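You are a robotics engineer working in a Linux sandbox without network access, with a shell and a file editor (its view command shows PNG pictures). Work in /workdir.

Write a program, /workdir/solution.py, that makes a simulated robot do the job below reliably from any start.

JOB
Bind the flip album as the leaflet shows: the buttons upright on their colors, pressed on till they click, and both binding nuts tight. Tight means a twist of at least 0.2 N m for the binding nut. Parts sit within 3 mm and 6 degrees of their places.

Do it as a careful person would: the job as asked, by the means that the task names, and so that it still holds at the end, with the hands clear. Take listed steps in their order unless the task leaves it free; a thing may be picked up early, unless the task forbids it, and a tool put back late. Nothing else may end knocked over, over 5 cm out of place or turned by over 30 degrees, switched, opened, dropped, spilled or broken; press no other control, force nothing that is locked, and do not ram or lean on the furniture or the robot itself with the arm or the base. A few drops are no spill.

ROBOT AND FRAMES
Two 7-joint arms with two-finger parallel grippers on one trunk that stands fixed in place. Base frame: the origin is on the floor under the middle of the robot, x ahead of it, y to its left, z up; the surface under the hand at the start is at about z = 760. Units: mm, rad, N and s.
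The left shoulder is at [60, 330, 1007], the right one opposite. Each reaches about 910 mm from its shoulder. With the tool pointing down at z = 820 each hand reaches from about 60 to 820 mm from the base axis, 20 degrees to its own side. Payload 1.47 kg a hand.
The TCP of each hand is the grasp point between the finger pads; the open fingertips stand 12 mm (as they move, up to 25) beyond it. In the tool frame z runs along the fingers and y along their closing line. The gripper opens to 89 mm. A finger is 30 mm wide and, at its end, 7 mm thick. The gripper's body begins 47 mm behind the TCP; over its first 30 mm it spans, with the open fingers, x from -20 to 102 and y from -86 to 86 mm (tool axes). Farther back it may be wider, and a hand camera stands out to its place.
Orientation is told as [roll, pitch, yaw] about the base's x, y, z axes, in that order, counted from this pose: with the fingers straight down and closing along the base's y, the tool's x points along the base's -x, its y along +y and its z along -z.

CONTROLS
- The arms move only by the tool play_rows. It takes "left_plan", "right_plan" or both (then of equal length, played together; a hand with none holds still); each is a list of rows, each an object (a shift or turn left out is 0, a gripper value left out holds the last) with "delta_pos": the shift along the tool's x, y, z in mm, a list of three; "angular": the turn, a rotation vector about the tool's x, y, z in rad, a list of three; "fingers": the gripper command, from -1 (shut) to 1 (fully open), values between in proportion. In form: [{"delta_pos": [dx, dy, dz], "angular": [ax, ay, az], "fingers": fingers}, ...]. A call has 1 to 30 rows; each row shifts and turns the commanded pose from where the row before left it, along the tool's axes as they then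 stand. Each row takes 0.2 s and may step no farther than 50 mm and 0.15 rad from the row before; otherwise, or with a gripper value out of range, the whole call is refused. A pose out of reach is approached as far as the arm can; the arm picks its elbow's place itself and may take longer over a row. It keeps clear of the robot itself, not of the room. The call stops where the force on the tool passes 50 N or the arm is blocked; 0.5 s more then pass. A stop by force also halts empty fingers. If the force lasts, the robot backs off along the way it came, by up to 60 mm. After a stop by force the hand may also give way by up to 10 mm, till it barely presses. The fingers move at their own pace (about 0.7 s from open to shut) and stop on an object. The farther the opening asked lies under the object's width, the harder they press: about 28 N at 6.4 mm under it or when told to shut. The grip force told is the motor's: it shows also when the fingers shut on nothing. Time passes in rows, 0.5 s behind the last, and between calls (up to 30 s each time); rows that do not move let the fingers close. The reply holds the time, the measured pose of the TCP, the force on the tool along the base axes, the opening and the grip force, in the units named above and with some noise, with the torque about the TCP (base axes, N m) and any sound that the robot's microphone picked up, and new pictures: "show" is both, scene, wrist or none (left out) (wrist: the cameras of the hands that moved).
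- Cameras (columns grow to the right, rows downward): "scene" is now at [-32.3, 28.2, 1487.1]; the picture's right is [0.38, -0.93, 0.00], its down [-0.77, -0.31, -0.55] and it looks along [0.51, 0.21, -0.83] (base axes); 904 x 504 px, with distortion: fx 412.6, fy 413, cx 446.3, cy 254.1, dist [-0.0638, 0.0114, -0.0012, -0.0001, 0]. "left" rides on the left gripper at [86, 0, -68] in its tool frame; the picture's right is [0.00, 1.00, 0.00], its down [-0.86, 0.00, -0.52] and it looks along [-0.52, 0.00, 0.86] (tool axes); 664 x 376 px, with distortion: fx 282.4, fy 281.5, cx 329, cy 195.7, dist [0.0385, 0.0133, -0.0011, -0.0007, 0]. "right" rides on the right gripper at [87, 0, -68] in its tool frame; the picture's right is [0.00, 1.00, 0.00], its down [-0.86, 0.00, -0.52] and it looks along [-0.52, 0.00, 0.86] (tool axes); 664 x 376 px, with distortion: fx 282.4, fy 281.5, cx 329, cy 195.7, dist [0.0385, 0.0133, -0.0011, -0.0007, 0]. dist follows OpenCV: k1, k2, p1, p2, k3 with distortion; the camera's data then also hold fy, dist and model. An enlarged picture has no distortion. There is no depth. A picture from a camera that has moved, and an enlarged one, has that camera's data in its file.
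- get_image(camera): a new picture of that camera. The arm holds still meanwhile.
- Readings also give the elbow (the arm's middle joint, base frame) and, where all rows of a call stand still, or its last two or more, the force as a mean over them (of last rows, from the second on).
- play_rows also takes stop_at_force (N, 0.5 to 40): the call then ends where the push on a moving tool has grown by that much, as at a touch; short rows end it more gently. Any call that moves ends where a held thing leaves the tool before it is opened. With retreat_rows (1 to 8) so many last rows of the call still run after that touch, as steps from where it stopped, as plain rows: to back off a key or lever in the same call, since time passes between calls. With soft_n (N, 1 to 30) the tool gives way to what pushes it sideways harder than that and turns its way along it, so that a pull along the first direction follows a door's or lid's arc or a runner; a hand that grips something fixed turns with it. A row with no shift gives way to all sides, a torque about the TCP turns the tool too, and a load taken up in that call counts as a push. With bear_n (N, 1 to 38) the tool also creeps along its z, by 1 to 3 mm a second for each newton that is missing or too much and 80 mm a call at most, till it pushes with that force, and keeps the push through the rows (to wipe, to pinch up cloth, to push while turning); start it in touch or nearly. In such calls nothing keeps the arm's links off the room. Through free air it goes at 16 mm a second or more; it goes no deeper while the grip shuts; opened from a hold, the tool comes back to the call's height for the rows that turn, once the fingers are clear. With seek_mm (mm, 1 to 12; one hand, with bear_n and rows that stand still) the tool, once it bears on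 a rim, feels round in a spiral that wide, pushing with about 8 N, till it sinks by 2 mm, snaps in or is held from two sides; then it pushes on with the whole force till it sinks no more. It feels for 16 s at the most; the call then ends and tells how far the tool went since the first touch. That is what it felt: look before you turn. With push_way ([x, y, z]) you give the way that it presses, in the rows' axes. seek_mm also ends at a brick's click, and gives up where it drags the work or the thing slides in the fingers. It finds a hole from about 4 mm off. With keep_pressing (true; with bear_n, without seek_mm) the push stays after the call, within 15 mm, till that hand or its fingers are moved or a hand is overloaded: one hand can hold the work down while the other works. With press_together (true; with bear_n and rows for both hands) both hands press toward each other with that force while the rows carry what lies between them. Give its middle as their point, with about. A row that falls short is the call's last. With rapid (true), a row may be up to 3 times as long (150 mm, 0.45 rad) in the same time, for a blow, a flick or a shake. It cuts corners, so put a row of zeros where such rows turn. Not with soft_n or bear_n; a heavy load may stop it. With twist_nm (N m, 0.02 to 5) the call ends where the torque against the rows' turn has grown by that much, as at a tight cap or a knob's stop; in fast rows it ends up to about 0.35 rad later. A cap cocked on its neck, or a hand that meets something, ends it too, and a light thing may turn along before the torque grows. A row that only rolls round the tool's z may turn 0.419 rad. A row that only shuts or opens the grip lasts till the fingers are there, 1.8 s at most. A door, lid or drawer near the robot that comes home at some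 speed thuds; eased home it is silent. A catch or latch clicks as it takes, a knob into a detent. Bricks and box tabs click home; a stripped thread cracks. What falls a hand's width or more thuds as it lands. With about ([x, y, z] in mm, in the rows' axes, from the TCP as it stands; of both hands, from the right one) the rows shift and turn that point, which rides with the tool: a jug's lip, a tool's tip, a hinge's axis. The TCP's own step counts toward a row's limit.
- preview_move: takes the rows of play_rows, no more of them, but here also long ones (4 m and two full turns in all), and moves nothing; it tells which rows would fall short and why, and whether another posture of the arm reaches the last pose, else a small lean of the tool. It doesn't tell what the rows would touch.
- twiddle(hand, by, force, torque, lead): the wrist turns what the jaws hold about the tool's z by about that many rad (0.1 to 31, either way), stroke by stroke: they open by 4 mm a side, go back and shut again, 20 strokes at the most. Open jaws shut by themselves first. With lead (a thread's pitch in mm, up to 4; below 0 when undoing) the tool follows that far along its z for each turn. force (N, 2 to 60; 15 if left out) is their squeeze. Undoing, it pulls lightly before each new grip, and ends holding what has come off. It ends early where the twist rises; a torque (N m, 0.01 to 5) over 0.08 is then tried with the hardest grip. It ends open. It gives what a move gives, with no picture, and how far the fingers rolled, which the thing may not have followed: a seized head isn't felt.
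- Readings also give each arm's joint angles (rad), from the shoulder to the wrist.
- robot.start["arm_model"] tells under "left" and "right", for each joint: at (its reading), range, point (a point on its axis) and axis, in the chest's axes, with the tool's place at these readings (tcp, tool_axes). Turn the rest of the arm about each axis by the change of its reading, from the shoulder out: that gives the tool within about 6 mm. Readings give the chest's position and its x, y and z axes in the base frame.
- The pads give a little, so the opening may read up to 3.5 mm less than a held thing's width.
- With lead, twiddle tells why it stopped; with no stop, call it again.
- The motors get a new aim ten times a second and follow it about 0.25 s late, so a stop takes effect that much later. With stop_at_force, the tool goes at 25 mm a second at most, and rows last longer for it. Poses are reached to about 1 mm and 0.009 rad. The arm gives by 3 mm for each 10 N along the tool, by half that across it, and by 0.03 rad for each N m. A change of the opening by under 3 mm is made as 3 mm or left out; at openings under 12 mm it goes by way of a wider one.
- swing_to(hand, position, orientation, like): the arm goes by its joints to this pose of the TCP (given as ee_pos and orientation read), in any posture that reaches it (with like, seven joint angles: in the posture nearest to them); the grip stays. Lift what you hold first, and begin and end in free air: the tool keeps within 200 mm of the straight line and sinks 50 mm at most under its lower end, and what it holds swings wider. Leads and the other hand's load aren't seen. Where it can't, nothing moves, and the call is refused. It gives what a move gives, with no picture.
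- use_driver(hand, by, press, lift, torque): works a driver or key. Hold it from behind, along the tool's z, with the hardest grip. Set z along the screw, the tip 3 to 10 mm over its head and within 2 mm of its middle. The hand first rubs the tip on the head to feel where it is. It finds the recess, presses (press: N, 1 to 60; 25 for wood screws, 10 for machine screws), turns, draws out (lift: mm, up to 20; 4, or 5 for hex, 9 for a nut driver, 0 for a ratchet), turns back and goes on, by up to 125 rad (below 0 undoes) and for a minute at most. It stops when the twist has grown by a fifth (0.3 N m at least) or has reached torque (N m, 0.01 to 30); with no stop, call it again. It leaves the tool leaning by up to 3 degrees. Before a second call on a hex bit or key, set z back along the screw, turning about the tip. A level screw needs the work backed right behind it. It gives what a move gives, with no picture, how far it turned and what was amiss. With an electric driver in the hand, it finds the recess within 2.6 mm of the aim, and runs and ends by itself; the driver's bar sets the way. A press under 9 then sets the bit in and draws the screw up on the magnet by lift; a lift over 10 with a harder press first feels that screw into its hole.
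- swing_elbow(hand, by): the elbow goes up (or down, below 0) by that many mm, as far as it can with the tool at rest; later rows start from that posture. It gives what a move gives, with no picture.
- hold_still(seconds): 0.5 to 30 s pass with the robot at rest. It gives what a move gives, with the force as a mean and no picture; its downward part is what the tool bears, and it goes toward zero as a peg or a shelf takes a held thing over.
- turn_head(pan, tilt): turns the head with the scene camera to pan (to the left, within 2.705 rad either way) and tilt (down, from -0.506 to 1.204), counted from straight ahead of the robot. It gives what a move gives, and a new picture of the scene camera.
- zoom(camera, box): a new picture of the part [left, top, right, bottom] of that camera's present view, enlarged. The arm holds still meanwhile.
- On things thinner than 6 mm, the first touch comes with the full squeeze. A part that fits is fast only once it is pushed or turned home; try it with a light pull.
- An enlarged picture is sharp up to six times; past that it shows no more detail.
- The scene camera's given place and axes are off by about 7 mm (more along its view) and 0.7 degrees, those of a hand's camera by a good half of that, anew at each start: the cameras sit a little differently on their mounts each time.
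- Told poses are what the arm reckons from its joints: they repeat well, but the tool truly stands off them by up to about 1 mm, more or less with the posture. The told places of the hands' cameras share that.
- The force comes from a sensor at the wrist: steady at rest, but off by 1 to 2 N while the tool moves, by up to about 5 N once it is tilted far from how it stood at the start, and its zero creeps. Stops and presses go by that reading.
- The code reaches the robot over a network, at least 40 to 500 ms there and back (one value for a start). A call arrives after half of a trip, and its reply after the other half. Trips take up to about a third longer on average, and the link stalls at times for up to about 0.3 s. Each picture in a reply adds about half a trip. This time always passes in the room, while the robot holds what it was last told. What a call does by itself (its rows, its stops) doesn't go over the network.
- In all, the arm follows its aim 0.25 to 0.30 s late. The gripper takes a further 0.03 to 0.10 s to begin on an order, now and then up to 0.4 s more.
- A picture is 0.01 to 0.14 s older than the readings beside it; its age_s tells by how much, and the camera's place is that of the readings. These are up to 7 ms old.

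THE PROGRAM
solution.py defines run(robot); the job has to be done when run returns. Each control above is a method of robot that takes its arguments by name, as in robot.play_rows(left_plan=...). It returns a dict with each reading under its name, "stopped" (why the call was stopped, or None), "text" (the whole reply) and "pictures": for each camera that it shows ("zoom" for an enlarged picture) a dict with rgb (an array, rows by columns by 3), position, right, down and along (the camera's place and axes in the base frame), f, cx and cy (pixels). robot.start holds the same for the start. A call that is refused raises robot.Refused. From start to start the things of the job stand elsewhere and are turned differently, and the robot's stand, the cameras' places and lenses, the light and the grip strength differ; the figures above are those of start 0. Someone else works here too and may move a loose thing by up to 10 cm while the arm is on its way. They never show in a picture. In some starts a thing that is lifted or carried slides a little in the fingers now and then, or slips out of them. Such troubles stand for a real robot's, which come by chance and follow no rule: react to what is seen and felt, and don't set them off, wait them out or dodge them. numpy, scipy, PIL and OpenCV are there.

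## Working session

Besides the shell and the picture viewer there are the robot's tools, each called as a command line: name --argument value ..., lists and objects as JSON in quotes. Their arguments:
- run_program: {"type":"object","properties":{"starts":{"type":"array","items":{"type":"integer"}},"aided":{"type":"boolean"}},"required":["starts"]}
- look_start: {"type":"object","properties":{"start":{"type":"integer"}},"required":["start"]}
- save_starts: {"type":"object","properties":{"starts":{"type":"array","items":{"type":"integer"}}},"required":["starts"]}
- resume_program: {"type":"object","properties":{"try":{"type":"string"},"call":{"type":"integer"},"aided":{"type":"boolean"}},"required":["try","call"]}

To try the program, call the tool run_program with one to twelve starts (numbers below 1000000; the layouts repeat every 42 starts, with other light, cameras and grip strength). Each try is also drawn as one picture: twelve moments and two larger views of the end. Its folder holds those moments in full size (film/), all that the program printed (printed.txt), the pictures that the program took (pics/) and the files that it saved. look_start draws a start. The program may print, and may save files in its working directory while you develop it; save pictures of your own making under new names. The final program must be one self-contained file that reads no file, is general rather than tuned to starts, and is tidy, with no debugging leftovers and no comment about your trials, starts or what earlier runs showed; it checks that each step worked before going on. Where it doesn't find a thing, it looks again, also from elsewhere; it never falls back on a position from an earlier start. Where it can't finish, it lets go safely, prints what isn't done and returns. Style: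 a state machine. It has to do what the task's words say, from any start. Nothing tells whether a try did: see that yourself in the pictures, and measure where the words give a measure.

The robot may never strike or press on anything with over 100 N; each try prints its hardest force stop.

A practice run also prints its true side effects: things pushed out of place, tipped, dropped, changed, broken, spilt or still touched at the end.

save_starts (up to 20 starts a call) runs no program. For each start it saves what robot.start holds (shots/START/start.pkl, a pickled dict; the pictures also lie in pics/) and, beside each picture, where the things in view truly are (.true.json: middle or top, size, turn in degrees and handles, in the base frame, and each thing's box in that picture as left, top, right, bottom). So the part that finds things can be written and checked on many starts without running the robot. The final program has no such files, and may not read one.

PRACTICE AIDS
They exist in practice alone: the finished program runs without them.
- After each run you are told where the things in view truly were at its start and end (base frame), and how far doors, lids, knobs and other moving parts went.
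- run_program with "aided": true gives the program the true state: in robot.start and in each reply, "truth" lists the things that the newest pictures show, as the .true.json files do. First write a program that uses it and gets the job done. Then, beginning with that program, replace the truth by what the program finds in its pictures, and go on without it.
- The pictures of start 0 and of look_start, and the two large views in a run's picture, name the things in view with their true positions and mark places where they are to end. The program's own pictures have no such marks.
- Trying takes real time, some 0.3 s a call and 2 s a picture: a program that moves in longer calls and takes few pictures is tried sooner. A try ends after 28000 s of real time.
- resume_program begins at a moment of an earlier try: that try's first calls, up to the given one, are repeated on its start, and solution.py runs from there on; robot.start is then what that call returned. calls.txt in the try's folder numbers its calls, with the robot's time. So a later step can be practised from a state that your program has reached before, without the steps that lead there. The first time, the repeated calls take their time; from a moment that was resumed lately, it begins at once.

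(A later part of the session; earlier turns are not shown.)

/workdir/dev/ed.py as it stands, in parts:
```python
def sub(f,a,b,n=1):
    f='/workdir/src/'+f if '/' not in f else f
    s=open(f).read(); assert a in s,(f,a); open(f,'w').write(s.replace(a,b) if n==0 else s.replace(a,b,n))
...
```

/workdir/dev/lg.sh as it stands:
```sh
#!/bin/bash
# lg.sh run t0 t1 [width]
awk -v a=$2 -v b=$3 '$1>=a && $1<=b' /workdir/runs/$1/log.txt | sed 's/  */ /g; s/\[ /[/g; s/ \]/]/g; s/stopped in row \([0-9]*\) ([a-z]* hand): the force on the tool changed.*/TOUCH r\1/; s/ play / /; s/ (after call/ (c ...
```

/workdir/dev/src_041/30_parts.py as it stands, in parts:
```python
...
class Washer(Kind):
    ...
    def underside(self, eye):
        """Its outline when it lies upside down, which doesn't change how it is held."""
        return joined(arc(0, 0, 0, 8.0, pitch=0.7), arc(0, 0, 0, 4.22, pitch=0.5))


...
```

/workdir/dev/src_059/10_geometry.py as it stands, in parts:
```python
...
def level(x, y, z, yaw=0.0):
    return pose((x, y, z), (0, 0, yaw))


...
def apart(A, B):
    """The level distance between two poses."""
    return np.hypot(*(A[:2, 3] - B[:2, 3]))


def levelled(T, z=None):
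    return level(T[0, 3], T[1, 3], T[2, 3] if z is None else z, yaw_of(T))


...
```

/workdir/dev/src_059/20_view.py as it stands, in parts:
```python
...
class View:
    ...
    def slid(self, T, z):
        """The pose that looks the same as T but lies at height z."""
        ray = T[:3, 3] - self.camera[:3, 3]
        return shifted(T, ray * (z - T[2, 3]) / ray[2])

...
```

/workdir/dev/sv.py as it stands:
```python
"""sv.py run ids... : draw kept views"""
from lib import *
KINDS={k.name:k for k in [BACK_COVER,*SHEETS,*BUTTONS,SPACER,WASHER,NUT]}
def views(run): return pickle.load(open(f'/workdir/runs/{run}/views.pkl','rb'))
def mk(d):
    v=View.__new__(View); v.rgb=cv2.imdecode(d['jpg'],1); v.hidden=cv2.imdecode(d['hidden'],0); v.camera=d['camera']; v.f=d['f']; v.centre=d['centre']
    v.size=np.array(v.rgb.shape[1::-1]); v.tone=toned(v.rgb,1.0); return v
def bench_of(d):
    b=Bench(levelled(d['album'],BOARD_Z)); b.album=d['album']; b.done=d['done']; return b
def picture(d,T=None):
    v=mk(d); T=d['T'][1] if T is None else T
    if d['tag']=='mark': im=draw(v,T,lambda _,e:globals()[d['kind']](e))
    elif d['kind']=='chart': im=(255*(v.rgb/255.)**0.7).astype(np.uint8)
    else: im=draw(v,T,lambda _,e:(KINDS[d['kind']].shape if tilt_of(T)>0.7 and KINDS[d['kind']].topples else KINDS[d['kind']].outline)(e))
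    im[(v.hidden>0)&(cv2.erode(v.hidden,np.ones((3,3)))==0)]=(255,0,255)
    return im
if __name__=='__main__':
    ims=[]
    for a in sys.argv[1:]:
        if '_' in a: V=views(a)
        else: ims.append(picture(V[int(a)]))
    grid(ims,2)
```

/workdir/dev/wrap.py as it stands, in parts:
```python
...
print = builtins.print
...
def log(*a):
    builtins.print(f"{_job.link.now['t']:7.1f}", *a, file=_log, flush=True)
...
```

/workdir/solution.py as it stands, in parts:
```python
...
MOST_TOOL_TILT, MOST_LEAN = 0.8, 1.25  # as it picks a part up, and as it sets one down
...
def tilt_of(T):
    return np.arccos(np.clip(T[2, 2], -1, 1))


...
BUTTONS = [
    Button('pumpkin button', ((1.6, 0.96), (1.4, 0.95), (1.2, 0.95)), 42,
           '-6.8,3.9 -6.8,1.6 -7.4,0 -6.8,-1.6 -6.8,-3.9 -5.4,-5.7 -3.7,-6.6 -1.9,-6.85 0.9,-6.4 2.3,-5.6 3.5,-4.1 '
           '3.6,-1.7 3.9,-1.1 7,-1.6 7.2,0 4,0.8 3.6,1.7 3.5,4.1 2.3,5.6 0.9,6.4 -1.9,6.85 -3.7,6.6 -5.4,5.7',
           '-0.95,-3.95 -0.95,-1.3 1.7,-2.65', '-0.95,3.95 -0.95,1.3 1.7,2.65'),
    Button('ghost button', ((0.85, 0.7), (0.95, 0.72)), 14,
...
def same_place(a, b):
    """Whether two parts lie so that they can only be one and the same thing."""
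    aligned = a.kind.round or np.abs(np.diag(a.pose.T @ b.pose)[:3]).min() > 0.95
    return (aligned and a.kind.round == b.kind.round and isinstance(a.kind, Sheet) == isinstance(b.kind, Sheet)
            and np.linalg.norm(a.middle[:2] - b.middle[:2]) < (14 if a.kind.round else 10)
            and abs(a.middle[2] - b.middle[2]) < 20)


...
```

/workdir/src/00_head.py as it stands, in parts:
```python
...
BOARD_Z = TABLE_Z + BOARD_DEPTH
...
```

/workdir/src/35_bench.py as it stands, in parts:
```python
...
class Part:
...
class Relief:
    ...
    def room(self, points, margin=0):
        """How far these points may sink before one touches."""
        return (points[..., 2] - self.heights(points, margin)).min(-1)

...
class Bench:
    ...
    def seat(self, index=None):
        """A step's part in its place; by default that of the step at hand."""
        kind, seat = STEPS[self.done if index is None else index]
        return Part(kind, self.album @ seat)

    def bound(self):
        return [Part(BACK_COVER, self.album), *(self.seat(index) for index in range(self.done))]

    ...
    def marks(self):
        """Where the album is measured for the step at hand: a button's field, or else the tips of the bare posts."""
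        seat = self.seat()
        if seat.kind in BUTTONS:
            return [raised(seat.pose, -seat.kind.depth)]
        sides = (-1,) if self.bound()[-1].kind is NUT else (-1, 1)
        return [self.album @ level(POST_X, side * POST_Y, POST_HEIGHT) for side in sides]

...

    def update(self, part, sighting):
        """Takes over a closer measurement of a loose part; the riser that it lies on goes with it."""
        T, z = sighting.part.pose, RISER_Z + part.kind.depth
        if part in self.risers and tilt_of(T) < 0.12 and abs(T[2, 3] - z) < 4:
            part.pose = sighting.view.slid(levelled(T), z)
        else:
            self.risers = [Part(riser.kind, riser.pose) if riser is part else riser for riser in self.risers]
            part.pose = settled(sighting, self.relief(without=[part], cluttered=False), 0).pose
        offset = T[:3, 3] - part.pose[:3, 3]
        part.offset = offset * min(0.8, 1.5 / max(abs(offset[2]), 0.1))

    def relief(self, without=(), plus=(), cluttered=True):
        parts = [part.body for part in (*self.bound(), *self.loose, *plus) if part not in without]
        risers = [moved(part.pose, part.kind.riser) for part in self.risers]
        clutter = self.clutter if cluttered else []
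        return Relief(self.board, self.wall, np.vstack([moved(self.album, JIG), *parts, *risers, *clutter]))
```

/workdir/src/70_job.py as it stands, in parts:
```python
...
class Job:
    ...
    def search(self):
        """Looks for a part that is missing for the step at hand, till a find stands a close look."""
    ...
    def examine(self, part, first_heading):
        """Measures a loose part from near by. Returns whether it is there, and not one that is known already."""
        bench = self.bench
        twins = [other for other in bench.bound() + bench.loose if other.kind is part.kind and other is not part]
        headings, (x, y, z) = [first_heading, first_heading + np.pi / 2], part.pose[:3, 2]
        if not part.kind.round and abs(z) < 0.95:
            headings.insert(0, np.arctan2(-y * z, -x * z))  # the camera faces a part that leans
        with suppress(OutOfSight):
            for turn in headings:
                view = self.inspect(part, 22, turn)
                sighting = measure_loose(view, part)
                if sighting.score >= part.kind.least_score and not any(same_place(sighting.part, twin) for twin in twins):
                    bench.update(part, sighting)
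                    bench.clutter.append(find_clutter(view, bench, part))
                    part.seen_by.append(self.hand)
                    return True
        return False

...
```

```bash
cd /workdir && grep -H "measure#" runs/0[45][0-9]_*/log.txt | python -c "
import sys,re,collections,numpy as np
T=collections.defaultdict(list);F=collections.defaultdict(list)
for l in sys.stdin:
    m=re.search(r'runs/(\S+)/log.txt:\s*(\S+)\s+measure#(\d+) (.*?) (\d\.\d\d) shift \[(.*?)\] tilt (\d+) \[(.*?)\].*err \[(.*?)\] true yaw \S+ tilt (\d+)',l)
    if m and int(m[7])>46:
        e=np.linalg.norm([float(v) for v in m[9].split()]); k=m[4].split()[-1]
        (T if e<6 and abs(int(m[7])-int(m[10]))<25 else F)[k].append((float(m[5]),m[1],int(m[3])))
for k in T:
    print(k,'true',len(T[k]),[s for s,_,_ in sorted(T[k])][:25]); print(k,'false',len(F[k]),sorted(F[k])[::-1][:10])
"
```

```text
button true 14 [0.29, 0.67, 0.7, 0.77, 0.8, 0.81, 0.81, 0.82, 0.84, 0.84, 0.87, 0.87, 0.89, 0.98]
button false 53 [(0.73, '041_start56', 104), (0.7, '041_start56', 103), (0.69, '059_start127', 89), (0.68, '059_start127', 88), (0.68, '054_start85', 82), (0.64, '054_start85', 81), (0.6, '044_start57', 126), (0.59, '044_start57', 125), (0.57, '041_start57', 132), (0.55, '054_start98', 69)]
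page true 7 [0.54, 0.56, 0.59, 0.62, 0.78, 0.79, 0.8]
page false 11 [(0.66, '042_start3', 51), (0.64, '042_start9', 52), (0.63, '042_start3', 52), (0.55, '043_start9', 65), (0.5, '043_start9', 64), (0.49, '042_start9', 48), (0.43, '042_start9', 50), (0.35, '043_start9', 54), (0.35, '042_start9', 53), (0.34, '043_start9', 55)]
cover true 54 [0.59, 0.6, 0.66, 0.68, 0.69, 0.7, 0.71, 0.72, 0.72, 0.72, 0.72, 0.72, 0.73, 0.73, 0.73, 0.73, 0.73, 0.73, 0.74, 0.74, 0.74, 0.74, 0.74, 0.74, 0.74]
cover false 5 [(0.57, '043_start3', 154), (0.3, '043_start0', 74), (0.26, '043_start0', 75), (0.24, '043_start0', 84), (0.17, '043_start0', 85)]
washer true 20 [0.59, 0.75, 0.75, 0.78, 0.79, 0.79, 0.8, 0.83, 0.83, 0.85, 0.86, 0.86, 0.89, 0.89, 0.9, 0.91, 0.91, 0.92, 0.93, 0.94]
washer false 4 [(0.76, '043_start0', 128), (0.7, '043_start0', 129), (0.48, '043_start5', 157), (0.43, '041_start58', 178)]
```

```bash
cd /workdir/dev && python - <<'E'
from nw import *
from sv import views, mk, picture
for run,ids in {'054_start85':(81,82),'059_start127':(88,89),'044_start57':(125,126),'041_start57':(132,),'054_start98':(69,),'041_start56':(102,103,104)}.items():
    try: V=views(run)
    except Exception as e: print(run,e); continue
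    for i in ids:
        d=V[i]; b=Bench(levelled(d['album'],BOARD_Z)); b.album=d['album']; b.done=d['done']
        seen=Part(KINDS[d['kind']],d['T'][1]); v=mk(d); field=b.marks()[0]
        print(run,i,d['kind'],b.seat().kind.name,'off field',round(apart(v.slid(level(*seen.middle),field[2,3]),field),1),'room',round(float(b.relief().room(seen.body)),1))
E
```

```text
054_start85 81 bat button bat button off field 0.8 room 1.5
054_start85 82 bat button bat button off field 1.0 room 3.1
059_start127 88 bat button bat button off field 2.5 room 5.6
059_start127 89 bat button bat button off field 2.5 room 6.5
044_start57 125 cat button cat button off field 0.8 room 3.6
044_start57 126 cat button cat button off field 0.5 room 2.0
041_start57 132 cat button cat button off field 1.0 room 0.9
054_start98 69 ghost button ghost button off field 0.4 room 2.4
041_start56 102 bat button bat button off field 39.8 room -0.3
041_start56 103 bat button bat button off field 110.3 room -1.3
041_start56 104 bat button bat button off field 99.6 room -1.9
```

```bash
cd /workdir && PYTHONPATH=dev python - <<'E'
from ed import *
sub('35_bench.py','''    def update(self, part, sighting):''','''    def mistaken(self, part, sighting):
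        """Whether what is taken for this part is another one, or a button's field, which looks like its underside."""
        _, seen, view = sighting
        if part.kind in BUTTONS and tilt_of(seen.pose) > MOST_TOOL_TILT:
            if any(apart(view.slid(level(*seen.middle), mark[2, 3]), mark) < 5 for mark in self.marks()):
                return True
        return any(same_place(seen, other) for other in self.bound() + self.loose if other.kind is part.kind and other is not part)

    def update(self, part, sighting):''')
sub('70_job.py','''        """Measures a loose part from near by. Returns whether it is there, and not one that is known already."""
        bench = self.bench
        twins = [other for other in bench.bound() + bench.loose if other.kind is part.kind and other is not part]
''','''        """Measures a loose part from near by. Returns whether it is there."""
        bench = self.bench
''')
sub('70_job.py','''not any(same_place(sighting.part, twin) for twin in twins):''','''not bench.mistaken(part, sighting):''')
E
./build.sh && awk 'length>132' solution.py | head; grep -n "def examine" -A20 src/70_job.py
```

```text
            if (abs(self.relief.room(moved(goal, kind.body[::5]))) < 0.5 and self.relief.room(self.part.body[::5] + shifts).min() > -2.5
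    _views.append(dict(tag=tag, t=_job.link.now['t'], jpg=cv2.imencode('.png', view.rgb)[1], camera=view.camera, f=view.f, centre=view.centre,
                       hidden=cv2.imencode('.png', view.hidden)[1], kind=kind, T=T, done=_job.bench.done, album=_job.bench.album, truth=_job.link.now.get('truth'), tool=_job.hand.pose, opening=_job.hand.opening))
        log(f'   measure#{len(_views)}', part.kind.name, f'{s.score:.2f}', 'shift', s.part.pose[:3, 3] - part.pose[:3, 3], f'turn {np.degrees(turn_of(d))}', desc(s.part.pose), truth_of(s.part))
        log(f'   measure#{len(_views)}', part.kind.name, f'{s.score:.2f}', 'shift', s.part.middle - part.middle, f'tilt {np.degrees(tilt_of(s.part.pose)):.0f}', desc(s.part.pose), truth_of(s.part))
        log(f'   mark#{len(_views)} {o[1]:.2f} shift', o[0][:3, 3] - T[:3, 3]); keep('mark', view, outline.__name__, (T, o[0])); return o
        log(f'   holes#{len(_views)} {o[1]:.2f} shift', o[0][:3, 3] - T[:3, 3], 'turn', np.degrees(turn_of(np.linalg.inv(T) @ o[0])), truth_of(Part(k, o[0])))
    log(f'   sightings#{len(_views)}', len(out), 'of', sum(wanted.values()), 'missing', [k.name for k in wanted - Counter(s.part.kind for s in out)])
        if len(out) < 6 or s.part.kind.round: log('      ', s.part.kind.name, f'{s.score:.2f}', desc(np.linalg.inv(_job.bench.board) @ s.part.pose), f'tilt {np.degrees(tilt_of(s.part.pose)):.0f}')
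    for s in out: log(f'   fallen#{len(_views)}', part.kind.name, f'{s.score:.2f}', 'shift', s.part.middle - part.middle, desc(s.part.pose), truth_of(s.part))
432:    def examine(self, part, first_heading):
433-        """Measures a loose part from near by. Returns whether it is there."""
434-        bench = self.bench
435-        headings, (x, y, z) = [first_heading, first_heading + np.pi / 2], part.pose[:3, 2]
436-        if not part.kind.round and abs(z) < 0.95:
437-            headings.insert(0, np.arctan2(-y * z, -x * z))  # the camera faces a part that leans
438-        with suppress(OutOfSight):
439-            for turn in headings:
440-                view = self.inspect(part, 22, turn)
441-                sighting = measure_loose(view, part)
442-                if sighting.score >= part.kind.least_score and not bench.mistaken(part, sighting):
443-                    bench.update(part, sighting)
444-                    bench.clutter.append(find_clutter(view, bench, part))
445-                    part.seen_by.append(self.hand)
446-                    return True
447-        return False
448-
449-    def seating(self, highest):
450-        """How clearly the step's part shows in its place or up to so far over it, and its pose counted from that
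451-        place. Unless it clearly sits well, it is looked at from three sides."""
452-        fits = []
```

```bash
cd /workdir && dev/lg.sh 059_start133 1190 1300 190 | head -50
```

```text
 1190.3 c495 r 1 [595.5 21. 862.7] [0. 0. 2.97] F [0.1 -4. 0.6] w 24.4 27.7 Tz 0.23 
 1191.4 c496 r 1 [595.8 20.5 862.4] [-0. 0. 2.9] F [0. -3.5 0.8] w 24.4 27.8 Tz 0.25 
 1192.6 c497 r 1 [595.9 20.7 862.4] [0. 0. 2.82] F [0.4 -4.1 0.4] w 24.4 28.0 Tz 0.29 
 1193.8 c498 r 1 [595.9 21. 862.3] [0. 0. 2.74] F [0.3 -3.9 0.6] w 24.4 28.4 Tz 0.27 
 1195.1 c499 r 1 [595.8 21. 862.1] [-0. 0. 2.66] F [0.4 -3.6 1.] w 24.8 28.0 Tz 0.32 
 1197.2 c500 r 1 [595.4 21.3 861.5] [-0. 0. 2.65] F [-0.2 -0.9 0.5] w 36.4 0.1 Tz 0.01 
 1198.6 c501 r 2 [596. 20.4 874.8] [-0. 0. 2.65] F [-0.3 -1. -0.1] w 36.4 0.2 Tz 0.0 
 1198.6 CHECK step 16 (c 501)
 1200.8 c502 r 6 [577.2 30.2 952.] [-0. 0. 2.65] F [-0.1 -0.9 0.1] w 69.6 0.0 Tz 0.01 
 1200.8 measure#91 nut 0.93 shift [0.01 0.59 1.11] turn [0.12 -0.12 1.28] [595.31 21.26 843.83] yaw 1.4 lean [0.1 -0.1] 
 1200.8 CHOOSE step 17 (c 503)
 1200.8 plan nut left BIND gap 6 w 24.8 G [-8.35 4.82 15.65] yaw -30.0 lean [-2.3 -4.] tool [695.69 340.64 793.56] yaw -35.5 lean [-2.7 -3.7] goal [595.41 -59.33 842.72] yaw -44.9 lean [0. 0
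 1200.8 LOOK step 17 (c 503)
 1208.3 c504 r 28 [325.8 -538.8 1057.7] [-0. -0.01 1.37] F [-0.3 -0.7 0.3] w 69.6 0.2 q [0. -0.6 -0.5 2.2 -0.3 1.4 1.4] Tz 0.02 
 1209.7 c505 swin r 0 [330.4 -540.6 1060.5] [-0. 0. 1.38] F [-0.6 -0.9 0.3] w 69.6 0.0 Tz 0.01 
 1215.6 c506 l 24 [697.1 323.1 888.4] [0.12 -0.16 -0.62] F [0. 0.7 0.2] w 70.0 0.1 q [0.1 0.5 -0.1 1.7 0. 0.8 2.5] Tz 0.02 
 1215.6 measure#92 nut 0.90 shift [-0.94 0.22 -0.3] tilt 0 [702.66 335.25 777.61] yaw -5.4 lean [0.1 0.4] 
 1215.6 CHOOSE step 17 (c 507)
 1215.6 plan nut left BIND gap 12 w 24.8 G [-8.35 4.82 15.65] yaw -30.0 lean [-2.3 -4.] tool [694.54 340.95 793.74] yaw -35.4 lean [-2.7 -3.7] goal [595.41 -59.33 842.2] yaw -44.9 lean [0. 0
 1215.6 PICK step 17 (c 507)
 1220.2 c508 l 5 [694.9 340.8 848.4] [-0. -0.08 -0.62] F [0.1 0.7 0.2] w 36.8 0.1 Tz 0.02 
 1222.6 c509 l 8 3.0 [694.9 340.2 826.7] [-0. -0.08 -0.62] F [0. 0.3 0.9] w 36.8 0.1 Tz 0.02 TOUCH r7
 1222.6 !! SETBACK the fingers met something over the nut
 1222.6 RECOVER step 17 (c 509)
 1224.3 c510 l 3 [694.7 340.6 847.5] [-0. -0.08 -0.62] F [0.1 0.6 -0.1] w 36.8 0.0 Tz 0.02 
 1224.3 CHOOSE step 17 (c 510)
 1224.3 LOOK step 17 (c 510)
 1226.5 c511 l 4 [696.4 323.6 889.3] [0.12 -0.15 -0.63] F [0. 0.5 0.1] w 70.0 0.0 Tz 0.02 
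 1226.5 measure#93 nut 0.87 shift [0.53 -0.26 0.19] tilt 0 [702.98 335.1 778.28] yaw -5.4 lean [0. 0.3] 
 1226.5 CHOOSE step 17 (c 512)
 1226.5 CHOOSE step 17 (c 512)
 1226.5 plan nut left BIND gap 6 w 24.8 G [0. 0. 16.35] yaw 60.0 lean [0. 0.] tool [703.15 335.02 794.32] yaw 54.6 lean [0. 0.] goal [595.41 -59.33 842.2] yaw -134.9 lean [0. 0.] cpu 0.1
 1226.5 LOOK step 17 (c 512)
 1237.3 c513 l 30 [694.5 346. 888.6] [-0.04 0.01 1.87] F [-0.2 0.8 0.2] w 70.0 0.0 q [-0.4 0.7 0.6 1.4 -0.4 1.1 -1.1] Tz 0.02 
 1239.8 c514 l 8 [698.9 351.6 887.5] [0. -0. 0.95] F [0.1 0.6 0.1] w 70.0 0.0 Tz 0.03 
 1239.8 measure#94 nut 0.85 shift [-0.12 -0.34 0.] tilt 1 [703.12 334.67 777.96] yaw -5.4 lean [0.1 0.5] 
 1239.8 CHOOSE step 17 (c 515)
 1239.8 plan nut left BIND gap 6 w 24.8 G [0. 0. 18.35] yaw -120.0 lean [0. 0.] tool [703.13 334.69 796.27] yaw -125.4 lean [0. 0.] goal [595.41 -59.33 842.2] yaw 45.1 lean [0. 0.] cpu 0.1
 1239.8 PICK step 17 (c 515)
 1248.0 c516 l 25 [677.8 334.7 838.1] [-0.01 0. -2.19] F [0. 0.5 -0.1] w 30.8 0.1 q [-0.1 0.6 0.2 1.5 -0.1 1. 1.] Tz 0.03 
 1251.1 c517 l 14 3.0 [692.7 334.5 827.2] [-0.01 0. -2.19] F [-0.8 0.3 0.8] w 30.8 0.0 q [-0.1 0.7 0.2 1.5 -0.1 1. 1.] Tz 0.02 TOUCH r10
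 1251.1 !! SETBACK the fingers met something over the nut
 1251.1 RECOVER step 17 (c 517)
 1252.7 c518 l 3 [692.5 335. 848.6] [-0.01 0. -2.19] F [-0.1 0.5 0.] w 30.8 0.2 Tz 0.02 
 1252.7 CHOOSE step 17 (c 518)
 1252.7 LOOK step 17 (c 518)
 1255.0 c519 l 4 [691.7 318.5 887.6] [0. 0. -2.19] F [0. 0.6 -0.2] w 70.0 0.1 Tz 0.03 
 1255.0 measure#95 nut 0.81 shift [0.81 0.21 0.2] tilt 0 [703.94 334.94 778.12] yaw -5.3 lean [-0.3 -0.] 
 1255.0 CHOOSE step 17 (c 520)
 1255.0 CHOOSE step 17 (c 520)
```

run_program --starts '[127,129,135,136,137,138,139,140,141,142,143,144]' --aided true

```text
start 127: the program ran to its end; ended at 1368 s after 559 calls; force stops 0; side effects: none; picture: runs/060_start127/film.png
truly, at the start (base frame, mm): spacer strip middle [387.0, -140.0, 778.0], turned -90.0 degrees; green album page middle [423.0, 345.0, 779.0], turned -90.0 degrees; spacer strip middle [431.0, -140.0, 778.0], turned -90.0 degrees; cream album page middle [527.0, 500.0, 779.0], turned -90.0 degrees; spacer strip middle [475.0, -140.0, 778.0], turned -90.0 degrees; purple album page middle [423.0, 15.0, 779.0], turned -90.0 degrees; spacer strip middle [519.0, -140.0, 778.0], turned -90.0 degrees; orange album page middle [423.0, 500.0, 779.0], turned -90.0 degrees; spacer strip middle [563.0, -140.0, 778.0], turned -90.0 degrees; album front cover middle [527.0, 345.0, 778.0], turned -90.0 degrees; washer middle [395.0, 210.0, 776.0], turned -90.0 degrees; washer middle [395.0, 150.0, 776.0], turned -90.0 degrees; pumpkin button middle [508.0, 73.0, 771.0], turned 131.0 degrees; ghost button middle [582.0, -20.0, 771.0], turned 95.0 degrees; cat button middle [601.0, 102.0, 768.0], turned 57.0 degrees; bat button middle [593.0, 43.0, 770.0],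 turned -15.0 degrees
truly, at the end (base frame, mm): spacer strip middle [495.0, 179.0, 816.0], turned -90.0 degrees; green album page middle [475.0, 180.0, 791.0], turned -90.0 degrees; spacer strip middle [495.0, 180.0, 800.0], turned -90.0 degrees; cream album page middle [475.0, 180.0, 799.0], turned -90.0 degrees; spacer strip middle [495.0, 179.0, 784.0], turned -90.0 degrees; purple album page middle [475.0, 180.0, 807.0], turned -90.0 degrees; spacer strip middle [495.0, 179.0, 792.0], turned -90.0 degrees; orange album page middle [475.0, 179.0, 815.0], turned -90.0 degrees; spacer strip middle [495.0, 179.0, 808.0], turned -90.0 degrees; album front cover middle [475.0, 180.0, 822.0], turned -90.0 degrees; washer middle [495.0, 219.0, 823.0], turned 5.0 degrees; washer middle [495.0, 140.0, 823.0], turned 50.0 degrees; pumpkin button middle [462.0, 222.0, 827.0], turned -90.0 degrees; ghost button middle [462.0, 194.0, 827.0], turned -90.0 degrees; cat button middle [462.0, 166.0, 827.0], turned -91.0 degrees; bat button middle [461.0, 138.0, 827.0], turned -90.0 degrees
The album is bound.

start 129: the program ran to its end; ended at 1289 s after 525 calls; force stops 0; side effects: none; picture: runs/060_start129/film.png
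truly, at the start (base frame, mm): spacer strip middle [337.0, -90.0, 778.0], turned -90.0 degrees; green album page middle [373.0, 395.0, 779.0], turned -90.0 degrees; spacer strip middle [381.0, -90.0, 778.0], turned -90.0 degrees; cream album page middle [477.0, 550.0, 779.0], turned -90.0 degrees; spacer strip middle [425.0, -90.0, 778.0], turned -90.0 degrees; purple album page middle [373.0, 65.0, 779.0], turned -90.0 degrees; spacer strip middle [469.0, -90.0, 778.0], turned -90.0 degrees; orange album page middle [373.0, 550.0, 779.0], turned -90.0 degrees; spacer strip middle [513.0, -90.0, 778.0], turned -90.0 degrees; album front cover middle [477.0, 395.0, 778.0], turned -90.0 degrees; washer middle [345.0, 260.0, 776.0], turned -90.0 degrees; washer middle [345.0, 200.0, 776.0], turned -90.0 degrees; pumpkin button middle [467.0, 93.0, 771.0], turned -131.0 degrees; ghost button middle [543.0, 88.0, 770.0], turned 115.0 degrees; cat button middle [547.0, 250.0, 768.0], turned -12.0 degrees; bat button middle [505.0, 271.0, 771.0], turned 57.0 degrees
truly, at the end (base frame, mm): spacer strip middle [446.0, 232.0, 816.0], turned -90.0 degrees; green album page middle [425.0, 231.0, 791.0], turned -90.0 degrees; spacer strip middle [445.0, 231.0, 800.0], turned -90.0 degrees; cream album page middle [425.0, 231.0, 799.0], turned -90.0 degrees; spacer strip middle [446.0, 231.0, 784.0], turned -90.0 degrees; purple album page middle [426.0, 232.0, 807.0], turned -91.0 degrees; spacer strip middle [446.0, 231.0, 792.0], turned -90.0 degrees; orange album page middle [426.0, 232.0, 815.0], turned -90.0 degrees; spacer strip middle [445.0, 231.0, 808.0], turned -91.0 degrees; album front cover middle [426.0, 232.0, 822.0], turned -91.0 degrees; washer middle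 [446.0, 271.0, 823.0], turned 8.0 degrees; washer middle [446.0, 192.0, 823.0], turned -107.0 degrees; pumpkin button middle [413.0, 274.0, 827.0], turned -90.0 degrees; ghost button middle [413.0, 246.0, 827.0], turned -91.0 degrees; cat button middle [413.0, 218.0, 827.0], turned -90.0 degrees; bat button middle [412.0, 190.0, 827.0], turned -91.0 degrees
The album is bound.

start 135: the program ran to its end; ended at 1204 s after 555 calls; force stops 0; side effects: none; picture: runs/060_start135/film.png
truly, at the start (base frame, mm): spacer strip middle [337.0, -140.0, 778.0], turned -90.0 degrees; green album page middle [373.0, 345.0, 779.0], turned -90.0 degrees; spacer strip middle [381.0, -140.0, 778.0], turned -90.0 degrees; cream album page middle [477.0, 500.0, 779.0], turned -90.0 degrees; spacer strip middle [425.0, -140.0, 778.0], turned -90.0 degrees; purple album page middle [373.0, 15.0, 779.0], turned -90.0 degrees; spacer strip middle [469.0, -140.0, 778.0], turned -90.0 degrees; orange album page middle [373.0, 500.0, 779.0], turned -90.0 degrees; spacer strip middle [513.0, -140.0, 778.0], turned -90.0 degrees; album front cover middle [477.0, 345.0, 778.0], turned -90.0 degrees; washer middle [345.0, 210.0, 776.0], turned -90.0 degrees; washer middle [345.0, 150.0, 776.0], turned -90.0 degrees; pumpkin button middle [558.0, 35.0, 765.0], turned 62.0 degrees; ghost button middle [552.0, 223.0, 765.0], turned -33.0 degrees; cat button middle [488.0, 121.0, 771.0], turned 103.0 degrees; bat button middle [535.0, -38.0, 771.0], turned -3.0 degrees
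truly, at the end (base frame, mm): spacer strip middle [445.0, 180.0, 816.0], turned -91.0 degrees; green album page middle [425.0, 180.0, 791.0], turned -91.0 degrees; spacer strip middle [445.0, 180.0, 800.0], turned -91.0 degrees; cream album page middle [425.0, 180.0, 799.0], turned -91.0 degrees; spacer strip middle [445.0, 180.0, 784.0], turned -91.0 degrees; purple album page middle [425.0, 180.0, 807.0], turned -91.0 degrees; spacer strip middle [445.0, 180.0, 792.0], turned -91.0 degrees; orange album page middle [425.0, 180.0, 815.0], turned -91.0 degrees; spacer strip middle [445.0, 180.0, 808.0], turned -91.0 degrees; album front cover middle [425.0, 180.0, 822.0], turned -91.0 degrees; washer middle [445.0, 220.0, 823.0], turned 51.0 degrees; washer middle [445.0, 140.0, 823.0], turned 8.0 degrees; pumpkin button middle [413.0, 223.0, 827.0], turned -91.0 degrees; ghost button middle [413.0, 195.0, 827.0], turned -91.0 degrees; cat button middle [412.0, 167.0, 827.0], turned -90.0 degrees; bat button middle [412.0, 139.0, 826.0], turned -90.0 degrees
The album is bound.

start 136: the program ran to its end; ended at 1196 s after 557 calls; force stops 0; side effects: none; picture: runs/060_start136/film.png
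truly, at the start (base frame, mm): spacer strip middle [437.0, -290.0, 778.0], turned -90.0 degrees; green album page middle [473.0, 195.0, 779.0], turned -90.0 degrees; spacer strip middle [481.0, -290.0, 778.0], turned -90.0 degrees; cream album page middle [577.0, 350.0, 779.0], turned -90.0 degrees; spacer strip middle [525.0, -290.0, 778.0], turned -90.0 degrees; purple album page middle [473.0, -135.0, 779.0], turned -90.0 degrees; spacer strip middle [569.0, -290.0, 778.0], turned -90.0 degrees; orange album page middle [473.0, 350.0, 779.0], turned -90.0 degrees; spacer strip middle [613.0, -290.0, 778.0], turned -90.0 degrees; album front cover middle [577.0, 195.0, 778.0], turned -90.0 degrees; washer middle [445.0, 60.0, 776.0], turned -90.0 degrees; washer middle [445.0, 0.0, 776.0], turned -90.0 degrees; pumpkin button middle [544.0, -73.0, 771.0], turned -5.0 degrees; ghost button middle [621.0, -187.0, 771.0], turned -73.0 degrees; cat button middle [639.0, -75.0, 771.0], turned 109.0 degrees; bat button middle [635.0, 302.0, 771.0], turned -83.0 degrees
truly, at the end (base frame, mm): spacer strip middle [545.0, 30.0, 816.0], turned -90.0 degrees; green album page middle [525.0, 30.0, 791.0], turned -91.0 degrees; spacer strip middle [545.0, 30.0, 800.0], turned -91.0 degrees; cream album page middle [525.0, 30.0, 799.0], turned -91.0 degrees; spacer strip middle [546.0, 30.0, 784.0], turned -91.0 degrees; purple album page middle [525.0, 30.0, 807.0], turned -91.0 degrees; spacer strip middle [545.0, 30.0, 792.0], turned -91.0 degrees; orange album page middle [525.0, 30.0, 815.0], turned -90.0 degrees; spacer strip middle [545.0, 30.0, 808.0], turned -90.0 degrees; album front cover middle [526.0, 30.0, 822.0], turned -91.0 degrees; washer middle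 [546.0, 70.0, 823.0], turned 41.0 degrees; washer middle [545.0, -10.0, 823.0], turned 51.0 degrees; pumpkin button middle [513.0, 72.0, 827.0], turned -90.0 degrees; ghost button middle [513.0, 44.0, 827.0], turned -90.0 degrees; cat button middle [513.0, 16.0, 827.0], turned -90.0 degrees; bat button middle [512.0, -12.0, 827.0], turned -91.0 degrees
The album is bound.

start 137: the program ran to its end; ended at 905 s after 487 calls; force stops 0; side effects: none; picture: runs/060_start137/film.png
truly, at the start (base frame, mm): spacer strip middle [337.0, -140.0, 778.0], turned -90.0 degrees; green album page middle [373.0, 345.0, 779.0], turned -90.0 degrees; spacer strip middle [381.0, -140.0, 778.0], turned -90.0 degrees; cream album page middle [477.0, 500.0, 779.0], turned -90.0 degrees; spacer strip middle [425.0, -140.0, 778.0], turned -90.0 degrees; purple album page middle [373.0, 15.0, 779.0], turned -90.0 degrees; spacer strip middle [469.0, -140.0, 778.0], turned -90.0 degrees; orange album page middle [373.0, 500.0, 779.0], turned -90.0 degrees; spacer strip middle [513.0, -140.0, 778.0], turned -90.0 degrees; album front cover middle [477.0, 345.0, 778.0], turned -90.0 degrees; washer middle [345.0, 210.0, 776.0], turned -90.0 degrees; washer middle [345.0, 150.0, 776.0], turned -90.0 degrees; pumpkin button middle [422.0, -242.0, 765.0], turned 179.0 degrees; ghost button middle [501.0, 198.0, 771.0], turned 64.0 degrees; cat button middle [304.0, 132.0, 769.0], turned -1.0 degrees; bat button middle [431.0, 4.0, 771.0], turned 59.0 degrees
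truly, at the end (base frame, mm): spacer strip middle [443.0, 180.0, 815.0], turned -90.0 degrees; green album page middle [422.0, 180.0, 791.0], turned -90.0 degrees; spacer strip middle [443.0, 180.0, 799.0], turned -90.0 degrees; cream album page middle [422.0, 180.0, 799.0], turned -90.0 degrees; spacer strip middle [442.0, 180.0, 784.0], turned -90.0 degrees; purple album page middle [423.0, 180.0, 806.0], turned -90.0 degrees; spacer strip middle [443.0, 180.0, 792.0], turned -90.0 degrees; orange album page middle [423.0, 180.0, 814.0], turned -90.0 degrees; spacer strip middle [443.0, 180.0, 807.0], turned -90.0 degrees; album front cover middle [423.0, 180.0, 822.0], turned -90.0 degrees; washer middle [368.0, 200.0, 774.0], turned 91.0 degrees; washer middle [343.0, 149.0, 776.0], turned -90.0 degrees; pumpkin button middle [410.0, 221.0, 826.0], turned -89.0 degrees; ghost button middle [410.0, 193.0, 826.0], turned -87.0 degrees; cat button middle [410.0, 165.0, 826.0], turned -89.0 degrees; bat button middle [411.0, 137.0, 826.0], turned -89.0 degrees
Not done: washer, washer, nut, nut

start 138: the program ran to its end; ended at 1230 s after 567 calls; force stops 0; side effects: none; picture: runs/060_start138/film.png
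truly, at the start (base frame, mm): spacer strip middle [487.0, -140.0, 778.0], turned -90.0 degrees; green album page middle [523.0, 345.0, 779.0], turned -90.0 degrees; spacer strip middle [531.0, -140.0, 778.0], turned -90.0 degrees; cream album page middle [627.0, 500.0, 779.0], turned -90.0 degrees; spacer strip middle [575.0, -140.0, 778.0], turned -90.0 degrees; purple album page middle [523.0, 15.0, 779.0], turned -90.0 degrees; spacer strip middle [619.0, -140.0, 778.0], turned -90.0 degrees; orange album page middle [523.0, 500.0, 779.0], turned -90.0 degrees; spacer strip middle [663.0, -140.0, 778.0], turned -90.0 degrees; album front cover middle [627.0, 345.0, 778.0], turned -90.0 degrees; washer middle [495.0, 210.0, 776.0], turned -90.0 degrees; washer middle [495.0, 150.0, 776.0], turned -90.0 degrees; pumpkin button middle [456.0, 15.0, 770.0], turned 104.0 degrees; ghost button middle [524.0, 113.0, 771.0], turned 122.0 degrees; cat button middle [592.0, -37.0, 771.0], turned 17.0 degrees; bat button middle [694.0, -55.0, 769.0], turned 151.0 degrees
truly, at the end (base frame, mm): spacer strip middle [595.0, 180.0, 808.0], turned -91.0 degrees; green album page middle [575.0, 181.0, 791.0], turned -91.0 degrees; spacer strip middle [595.0, 180.0, 800.0], turned -91.0 degrees; cream album page middle [575.0, 180.0, 799.0], turned -91.0 degrees; spacer strip middle [596.0, 180.0, 784.0], turned -90.0 degrees; purple album page middle [575.0, 181.0, 807.0], turned -91.0 degrees; spacer strip middle [595.0, 180.0, 792.0], turned 89.0 degrees; orange album page middle [575.0, 180.0, 815.0], turned -91.0 degrees; spacer strip middle [596.0, 180.0, 816.0], turned -90.0 degrees; album front cover middle [575.0, 181.0, 822.0], turned -91.0 degrees; washer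 middle [596.0, 221.0, 823.0], turned 55.0 degrees; washer middle [595.0, 141.0, 823.0], turned 59.0 degrees; pumpkin button middle [563.0, 223.0, 827.0], turned -90.0 degrees; ghost button middle [563.0, 195.0, 827.0], turned -90.0 degrees; cat button middle [562.0, 167.0, 827.0], turned -91.0 degrees; bat button middle [562.0, 139.0, 827.0], turned -91.0 degrees
The album is bound.

start 139: the program ran to its end; ended at 1436 s after 576 calls; force stops 0; side effects: none; picture: runs/060_start139/film.png
truly, at the start (base frame, mm): spacer strip middle [537.0, -190.0, 778.0], turned -90.0 degrees; green album page middle [573.0, 295.0, 779.0], turned -90.0 degrees; spacer strip middle [581.0, -190.0, 778.0], turned -90.0 degrees; cream album page middle [677.0, 450.0, 779.0], turned -90.0 degrees; spacer strip middle [625.0, -190.0, 778.0], turned -90.0 degrees; purple album page middle [573.0, -35.0, 779.0], turned -90.0 degrees; spacer strip middle [669.0, -190.0, 778.0], turned -90.0 degrees; orange album page middle [573.0, 450.0, 779.0], turned -90.0 degrees; spacer strip middle [713.0, -190.0, 778.0], turned -90.0 degrees; album front cover middle [677.0, 295.0, 778.0], turned -90.0 degrees; washer middle [545.0, 160.0, 776.0], turned -90.0 degrees; washer middle [545.0, 100.0, 776.0], turned -90.0 degrees; pumpkin button middle [502.0, 200.0, 768.0], turned 111.0 degrees; ghost button middle [665.0, -46.0, 771.0], turned -105.0 degrees; cat button middle [557.0, 61.0, 771.0], turned -39.0 degrees; bat button middle [504.0, -186.0, 769.0], turned 167.0 degrees
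truly, at the end (base frame, mm): spacer strip middle [645.0, 130.0, 792.0], turned -90.0 degrees; green album page middle [625.0, 130.0, 791.0], turned -90.0 degrees; spacer strip middle [646.0, 129.0, 784.0], turned 90.0 degrees; cream album page middle [625.0, 130.0, 799.0], turned -90.0 degrees; spacer strip middle [645.0, 130.0, 800.0], turned -90.0 degrees; purple album page middle [625.0, 130.0, 807.0], turned -90.0 degrees; spacer strip middle [645.0, 130.0, 808.0], turned 90.0 degrees; orange album page middle [625.0, 130.0, 815.0], turned -90.0 degrees; spacer strip middle [645.0, 130.0, 816.0], turned 90.0 degrees; album front cover middle [626.0, 130.0, 822.0], turned -90.0 degrees; washer middle [646.0, 170.0, 823.0], turned 49.0 degrees; washer middle [645.0, 90.0, 823.0], turned 51.0 degrees; pumpkin button middle [613.0, 172.0, 827.0], turned -89.0 degrees; ghost button middle [613.0, 144.0, 827.0], turned -91.0 degrees; cat button middle [613.0, 116.0, 827.0], turned -90.0 degrees; bat button middle [613.0, 88.0, 827.0], turned -90.0 degrees
The album is bound.

start 140: the program ran to its end; ended at 1215 s after 552 calls; force stops 0; side effects: none; picture: runs/060_start140/film.png
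truly, at the start (base frame, mm): spacer strip middle [487.0, -190.0, 778.0], turned -90.0 degrees; green album page middle [523.0, 295.0, 779.0], turned -90.0 degrees; spacer strip middle [531.0, -190.0, 778.0], turned -90.0 degrees; cream album page middle [627.0, 450.0, 779.0], turned -90.0 degrees; spacer strip middle [575.0, -190.0, 778.0], turned -90.0 degrees; purple album page middle [523.0, -35.0, 779.0], turned -90.0 degrees; spacer strip middle [619.0, -190.0, 778.0], turned -90.0 degrees; orange album page middle [523.0, 450.0, 779.0], turned -90.0 degrees; spacer strip middle [663.0, -190.0, 778.0], turned -90.0 degrees; album front cover middle [627.0, 295.0, 778.0], turned -90.0 degrees; washer middle [495.0, 160.0, 776.0], turned -90.0 degrees; washer middle [495.0, 100.0, 776.0], turned -90.0 degrees; pumpkin button middle [702.0, -168.0, 765.0], turned 161.0 degrees; ghost button middle [671.0, 193.0, 771.0], turned 5.0 degrees; cat button middle [453.0, -22.0, 768.0], turned -159.0 degrees; bat button middle [684.0, 72.0, 771.0], turned -112.0 degrees
truly, at the end (base frame, mm): spacer strip middle [595.0, 129.0, 816.0], turned -90.0 degrees; green album page middle [575.0, 130.0, 791.0], turned -91.0 degrees; spacer strip middle [596.0, 130.0, 800.0], turned -91.0 degrees; cream album page middle [575.0, 130.0, 799.0], turned -91.0 degrees; spacer strip middle [595.0, 130.0, 784.0], turned 90.0 degrees; purple album page middle [575.0, 131.0, 807.0], turned -91.0 degrees; spacer strip middle [595.0, 130.0, 792.0], turned 89.0 degrees; orange album page middle [575.0, 130.0, 815.0], turned -91.0 degrees; spacer strip middle [596.0, 130.0, 808.0], turned 89.0 degrees; album front cover middle [576.0, 130.0, 822.0], turned -90.0 degrees; washer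 middle [595.0, 170.0, 823.0], turned 13.0 degrees; washer middle [595.0, 91.0, 823.0], turned 9.0 degrees; pumpkin button middle [563.0, 172.0, 827.0], turned -91.0 degrees; ghost button middle [563.0, 144.0, 827.0], turned -91.0 degrees; cat button middle [562.0, 116.0, 827.0], turned -90.0 degrees; bat button middle [562.0, 88.0, 827.0], turned -91.0 degrees
The album is bound.

start 141: the program ran to its end; ended at 1535 s after 639 calls; force stops 0; side effects: none; picture: runs/060_start141/film.png
truly, at the start (base frame, mm): spacer strip middle [487.0, -140.0, 778.0], turned -90.0 degrees; green album page middle [523.0, 345.0, 779.0], turned -90.0 degrees; spacer strip middle [531.0, -140.0, 778.0], turned -90.0 degrees; cream album page middle [627.0, 500.0, 779.0], turned -90.0 degrees; spacer strip middle [575.0, -140.0, 778.0], turned -90.0 degrees; purple album page middle [523.0, 15.0, 779.0], turned -90.0 degrees; spacer strip middle [619.0, -140.0, 778.0], turned -90.0 degrees; orange album page middle [523.0, 500.0, 779.0], turned -90.0 degrees; spacer strip middle [663.0, -140.0, 778.0], turned -90.0 degrees; album front cover middle [627.0, 345.0, 778.0], turned -90.0 degrees; washer middle [495.0, 210.0, 776.0], turned -90.0 degrees; washer middle [495.0, 150.0, 776.0], turned -90.0 degrees; pumpkin button middle [701.0, 65.0, 768.0], turned -175.0 degrees; ghost button middle [648.0, 120.0, 771.0], turned -164.0 degrees; cat button middle [616.0, 32.0, 771.0], turned -159.0 degrees; bat button middle [461.0, 110.0, 771.0], turned -101.0 degrees
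truly, at the end (base frame, mm): spacer strip middle [595.0, 180.0, 808.0], turned -91.0 degrees; green album page middle [575.0, 180.0, 791.0], turned -90.0 degrees; spacer strip middle [595.0, 180.0, 800.0], turned -91.0 degrees; cream album page middle [575.0, 180.0, 799.0], turned -91.0 degrees; spacer strip middle [595.0, 181.0, 784.0], turned -90.0 degrees; purple album page middle [575.0, 181.0, 807.0], turned -91.0 degrees; spacer strip middle [595.0, 180.0, 792.0], turned 90.0 degrees; orange album page middle [575.0, 180.0, 815.0], turned -91.0 degrees; spacer strip middle [595.0, 180.0, 816.0], turned 89.0 degrees; album front cover middle [575.0, 180.0, 822.0], turned -91.0 degrees; washer middle [595.0, 220.0, 823.0], turned 49.0 degrees; washer middle [595.0, 140.0, 823.0], turned 7.0 degrees; pumpkin button middle [562.0, 223.0, 827.0], turned -91.0 degrees; ghost button middle [562.0, 195.0, 827.0], turned -91.0 degrees; cat button middle [562.0, 167.0, 827.0], turned -91.0 degrees; bat button middle [561.0, 139.0, 827.0], turned -90.0 degrees
The album is bound.

start 142: the program ran to its end; ended at 1211 s after 551 calls; force stops 0; side effects: none; picture: runs/060_start142/film.png
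truly, at the start (base frame, mm): spacer strip middle [437.0, -240.0, 778.0], turned -90.0 degrees; green album page middle [473.0, 245.0, 779.0], turned -90.0 degrees; spacer strip middle [481.0, -240.0, 778.0], turned -90.0 degrees; cream album page middle [577.0, 400.0, 779.0], turned -90.0 degrees; spacer strip middle [525.0, -240.0, 778.0], turned -90.0 degrees; purple album page middle [473.0, -85.0, 779.0], turned -90.0 degrees; spacer strip middle [569.0, -240.0, 778.0], turned -90.0 degrees; orange album page middle [473.0, 400.0, 779.0], turned -90.0 degrees; spacer strip middle [613.0, -240.0, 778.0], turned -90.0 degrees; album front cover middle [577.0, 245.0, 778.0], turned -90.0 degrees; washer middle [445.0, 110.0, 776.0], turned -90.0 degrees; washer middle [445.0, 50.0, 776.0], turned -90.0 degrees; pumpkin button middle [403.0, -129.0, 769.0], turned 63.0 degrees; ghost button middle [553.0, -87.0, 771.0], turned 131.0 degrees; cat button middle [647.0, -62.0, 769.0], turned 38.0 degrees; bat button middle [403.0, -57.0, 769.0], turned 10.0 degrees
truly, at the end (base frame, mm): spacer strip middle [545.0, 80.0, 816.0], turned -91.0 degrees; green album page middle [525.0, 79.0, 791.0], turned -91.0 degrees; spacer strip middle [545.0, 80.0, 800.0], turned -91.0 degrees; cream album page middle [525.0, 80.0, 799.0], turned -91.0 degrees; spacer strip middle [545.0, 79.0, 784.0], turned -91.0 degrees; purple album page middle [525.0, 79.0, 807.0], turned -91.0 degrees; spacer strip middle [545.0, 80.0, 792.0], turned -91.0 degrees; orange album page middle [525.0, 80.0, 815.0], turned -91.0 degrees; spacer strip middle [545.0, 80.0, 808.0], turned -91.0 degrees; album front cover middle [525.0, 80.0, 822.0], turned -91.0 degrees; washer middle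 [545.0, 120.0, 823.0], turned -42.0 degrees; washer middle [544.0, 40.0, 823.0], turned -39.0 degrees; pumpkin button middle [512.0, 122.0, 827.0], turned -91.0 degrees; ghost button middle [512.0, 94.0, 827.0], turned -91.0 degrees; cat button middle [512.0, 66.0, 827.0], turned -90.0 degrees; bat button middle [512.0, 38.0, 827.0], turned -91.0 degrees
The album is bound.

start 143: the program ran to its end; ended at 1403 s after 579 calls; force stops 0; side effects: none; picture: runs/060_start143/film.png
truly, at the start (base frame, mm): spacer strip middle [537.0, -240.0, 778.0], turned -90.0 degrees; green album page middle [573.0, 245.0, 779.0], turned -90.0 degrees; spacer strip middle [581.0, -240.0, 778.0], turned -90.0 degrees; cream album page middle [677.0, 400.0, 779.0], turned -90.0 degrees; spacer strip middle [625.0, -240.0, 778.0], turned -90.0 degrees; purple album page middle [573.0, -85.0, 779.0], turned -90.0 degrees; spacer strip middle [669.0, -240.0, 778.0], turned -90.0 degrees; orange album page middle [573.0, 400.0, 779.0], turned -90.0 degrees; spacer strip middle [713.0, -240.0, 778.0], turned -90.0 degrees; album front cover middle [677.0, 245.0, 778.0], turned -90.0 degrees; washer middle [545.0, 110.0, 776.0], turned -90.0 degrees; washer middle [545.0, 50.0, 776.0], turned -90.0 degrees; pumpkin button middle [757.0, -254.0, 765.0], turned -123.0 degrees; ghost button middle [671.0, -330.0, 769.0], turned -83.0 degrees; cat button middle [645.0, -103.0, 771.0], turned 23.0 degrees; bat button middle [643.0, -153.0, 771.0], turned -133.0 degrees
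truly, at the end (base frame, mm): spacer strip middle [645.0, 81.0, 816.0], turned 89.0 degrees; green album page middle [625.0, 81.0, 791.0], turned -90.0 degrees; spacer strip middle [645.0, 81.0, 800.0], turned 89.0 degrees; cream album page middle [625.0, 81.0, 799.0], turned -91.0 degrees; spacer strip middle [645.0, 81.0, 784.0], turned 90.0 degrees; purple album page middle [625.0, 81.0, 807.0], turned -91.0 degrees; spacer strip middle [645.0, 80.0, 792.0], turned 90.0 degrees; orange album page middle [625.0, 81.0, 815.0], turned -91.0 degrees; spacer strip middle [645.0, 81.0, 808.0], turned 89.0 degrees; album front cover middle [625.0, 81.0, 822.0], turned -91.0 degrees; washer middle [645.0, 120.0, 823.0], turned 5.0 degrees; washer middle [645.0, 41.0, 823.0], turned 59.0 degrees; pumpkin button middle [613.0, 123.0, 827.0], turned -89.0 degrees; ghost button middle [612.0, 95.0, 827.0], turned -90.0 degrees; cat button middle [612.0, 67.0, 827.0], turned -90.0 degrees; bat button middle [612.0, 39.0, 827.0], turned -90.0 degrees
The album is bound.

start 144: the program ran to its end; ended at 1307 s after 598 calls; force stops 0; side effects: none; picture: runs/060_start144/film.png
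truly, at the start (base frame, mm): spacer strip middle [437.0, -190.0, 778.0], turned -90.0 degrees; green album page middle [473.0, 295.0, 779.0], turned -90.0 degrees; spacer strip middle [481.0, -190.0, 778.0], turned -90.0 degrees; cream album page middle [577.0, 450.0, 779.0], turned -90.0 degrees; spacer strip middle [525.0, -190.0, 778.0], turned -90.0 degrees; purple album page middle [473.0, -35.0, 779.0], turned -90.0 degrees; spacer strip middle [569.0, -190.0, 778.0], turned -90.0 degrees; orange album page middle [473.0, 450.0, 779.0], turned -90.0 degrees; spacer strip middle [613.0, -190.0, 778.0], turned -90.0 degrees; album front cover middle [577.0, 295.0, 778.0], turned -90.0 degrees; washer middle [445.0, 160.0, 776.0], turned -90.0 degrees; washer middle [445.0, 100.0, 776.0], turned -90.0 degrees; pumpkin button middle [586.0, 138.0, 771.0], turned -104.0 degrees; ghost button middle [653.0, -111.0, 765.0], turned 61.0 degrees; cat button middle [630.0, -65.0, 771.0], turned -51.0 degrees; bat button middle [647.0, 256.0, 769.0], turned 45.0 degrees
truly, at the end (base frame, mm): spacer strip middle [545.0, 130.0, 816.0], turned -91.0 degrees; green album page middle [525.0, 131.0, 791.0], turned -91.0 degrees; spacer strip middle [545.0, 130.0, 800.0], turned -91.0 degrees; cream album page middle [525.0, 131.0, 799.0], turned -91.0 degrees; spacer strip middle [545.0, 130.0, 784.0], turned -91.0 degrees; purple album page middle [525.0, 131.0, 807.0], turned -91.0 degrees; spacer strip middle [545.0, 131.0, 792.0], turned -90.0 degrees; orange album page middle [526.0, 131.0, 815.0], turned -91.0 degrees; spacer strip middle [545.0, 131.0, 808.0], turned -91.0 degrees; album front cover middle [525.0, 131.0, 822.0], turned -91.0 degrees; washer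 middle [546.0, 171.0, 823.0], turned 47.0 degrees; washer middle [545.0, 90.0, 823.0], turned -53.0 degrees; pumpkin button middle [513.0, 173.0, 827.0], turned -91.0 degrees; ghost button middle [513.0, 145.0, 827.0], turned -91.0 degrees; cat button middle [512.0, 117.0, 827.0], turned -90.0 degrees; bat button middle [511.0, 89.0, 827.0], turned -90.0 degrees
The album is bound.
```

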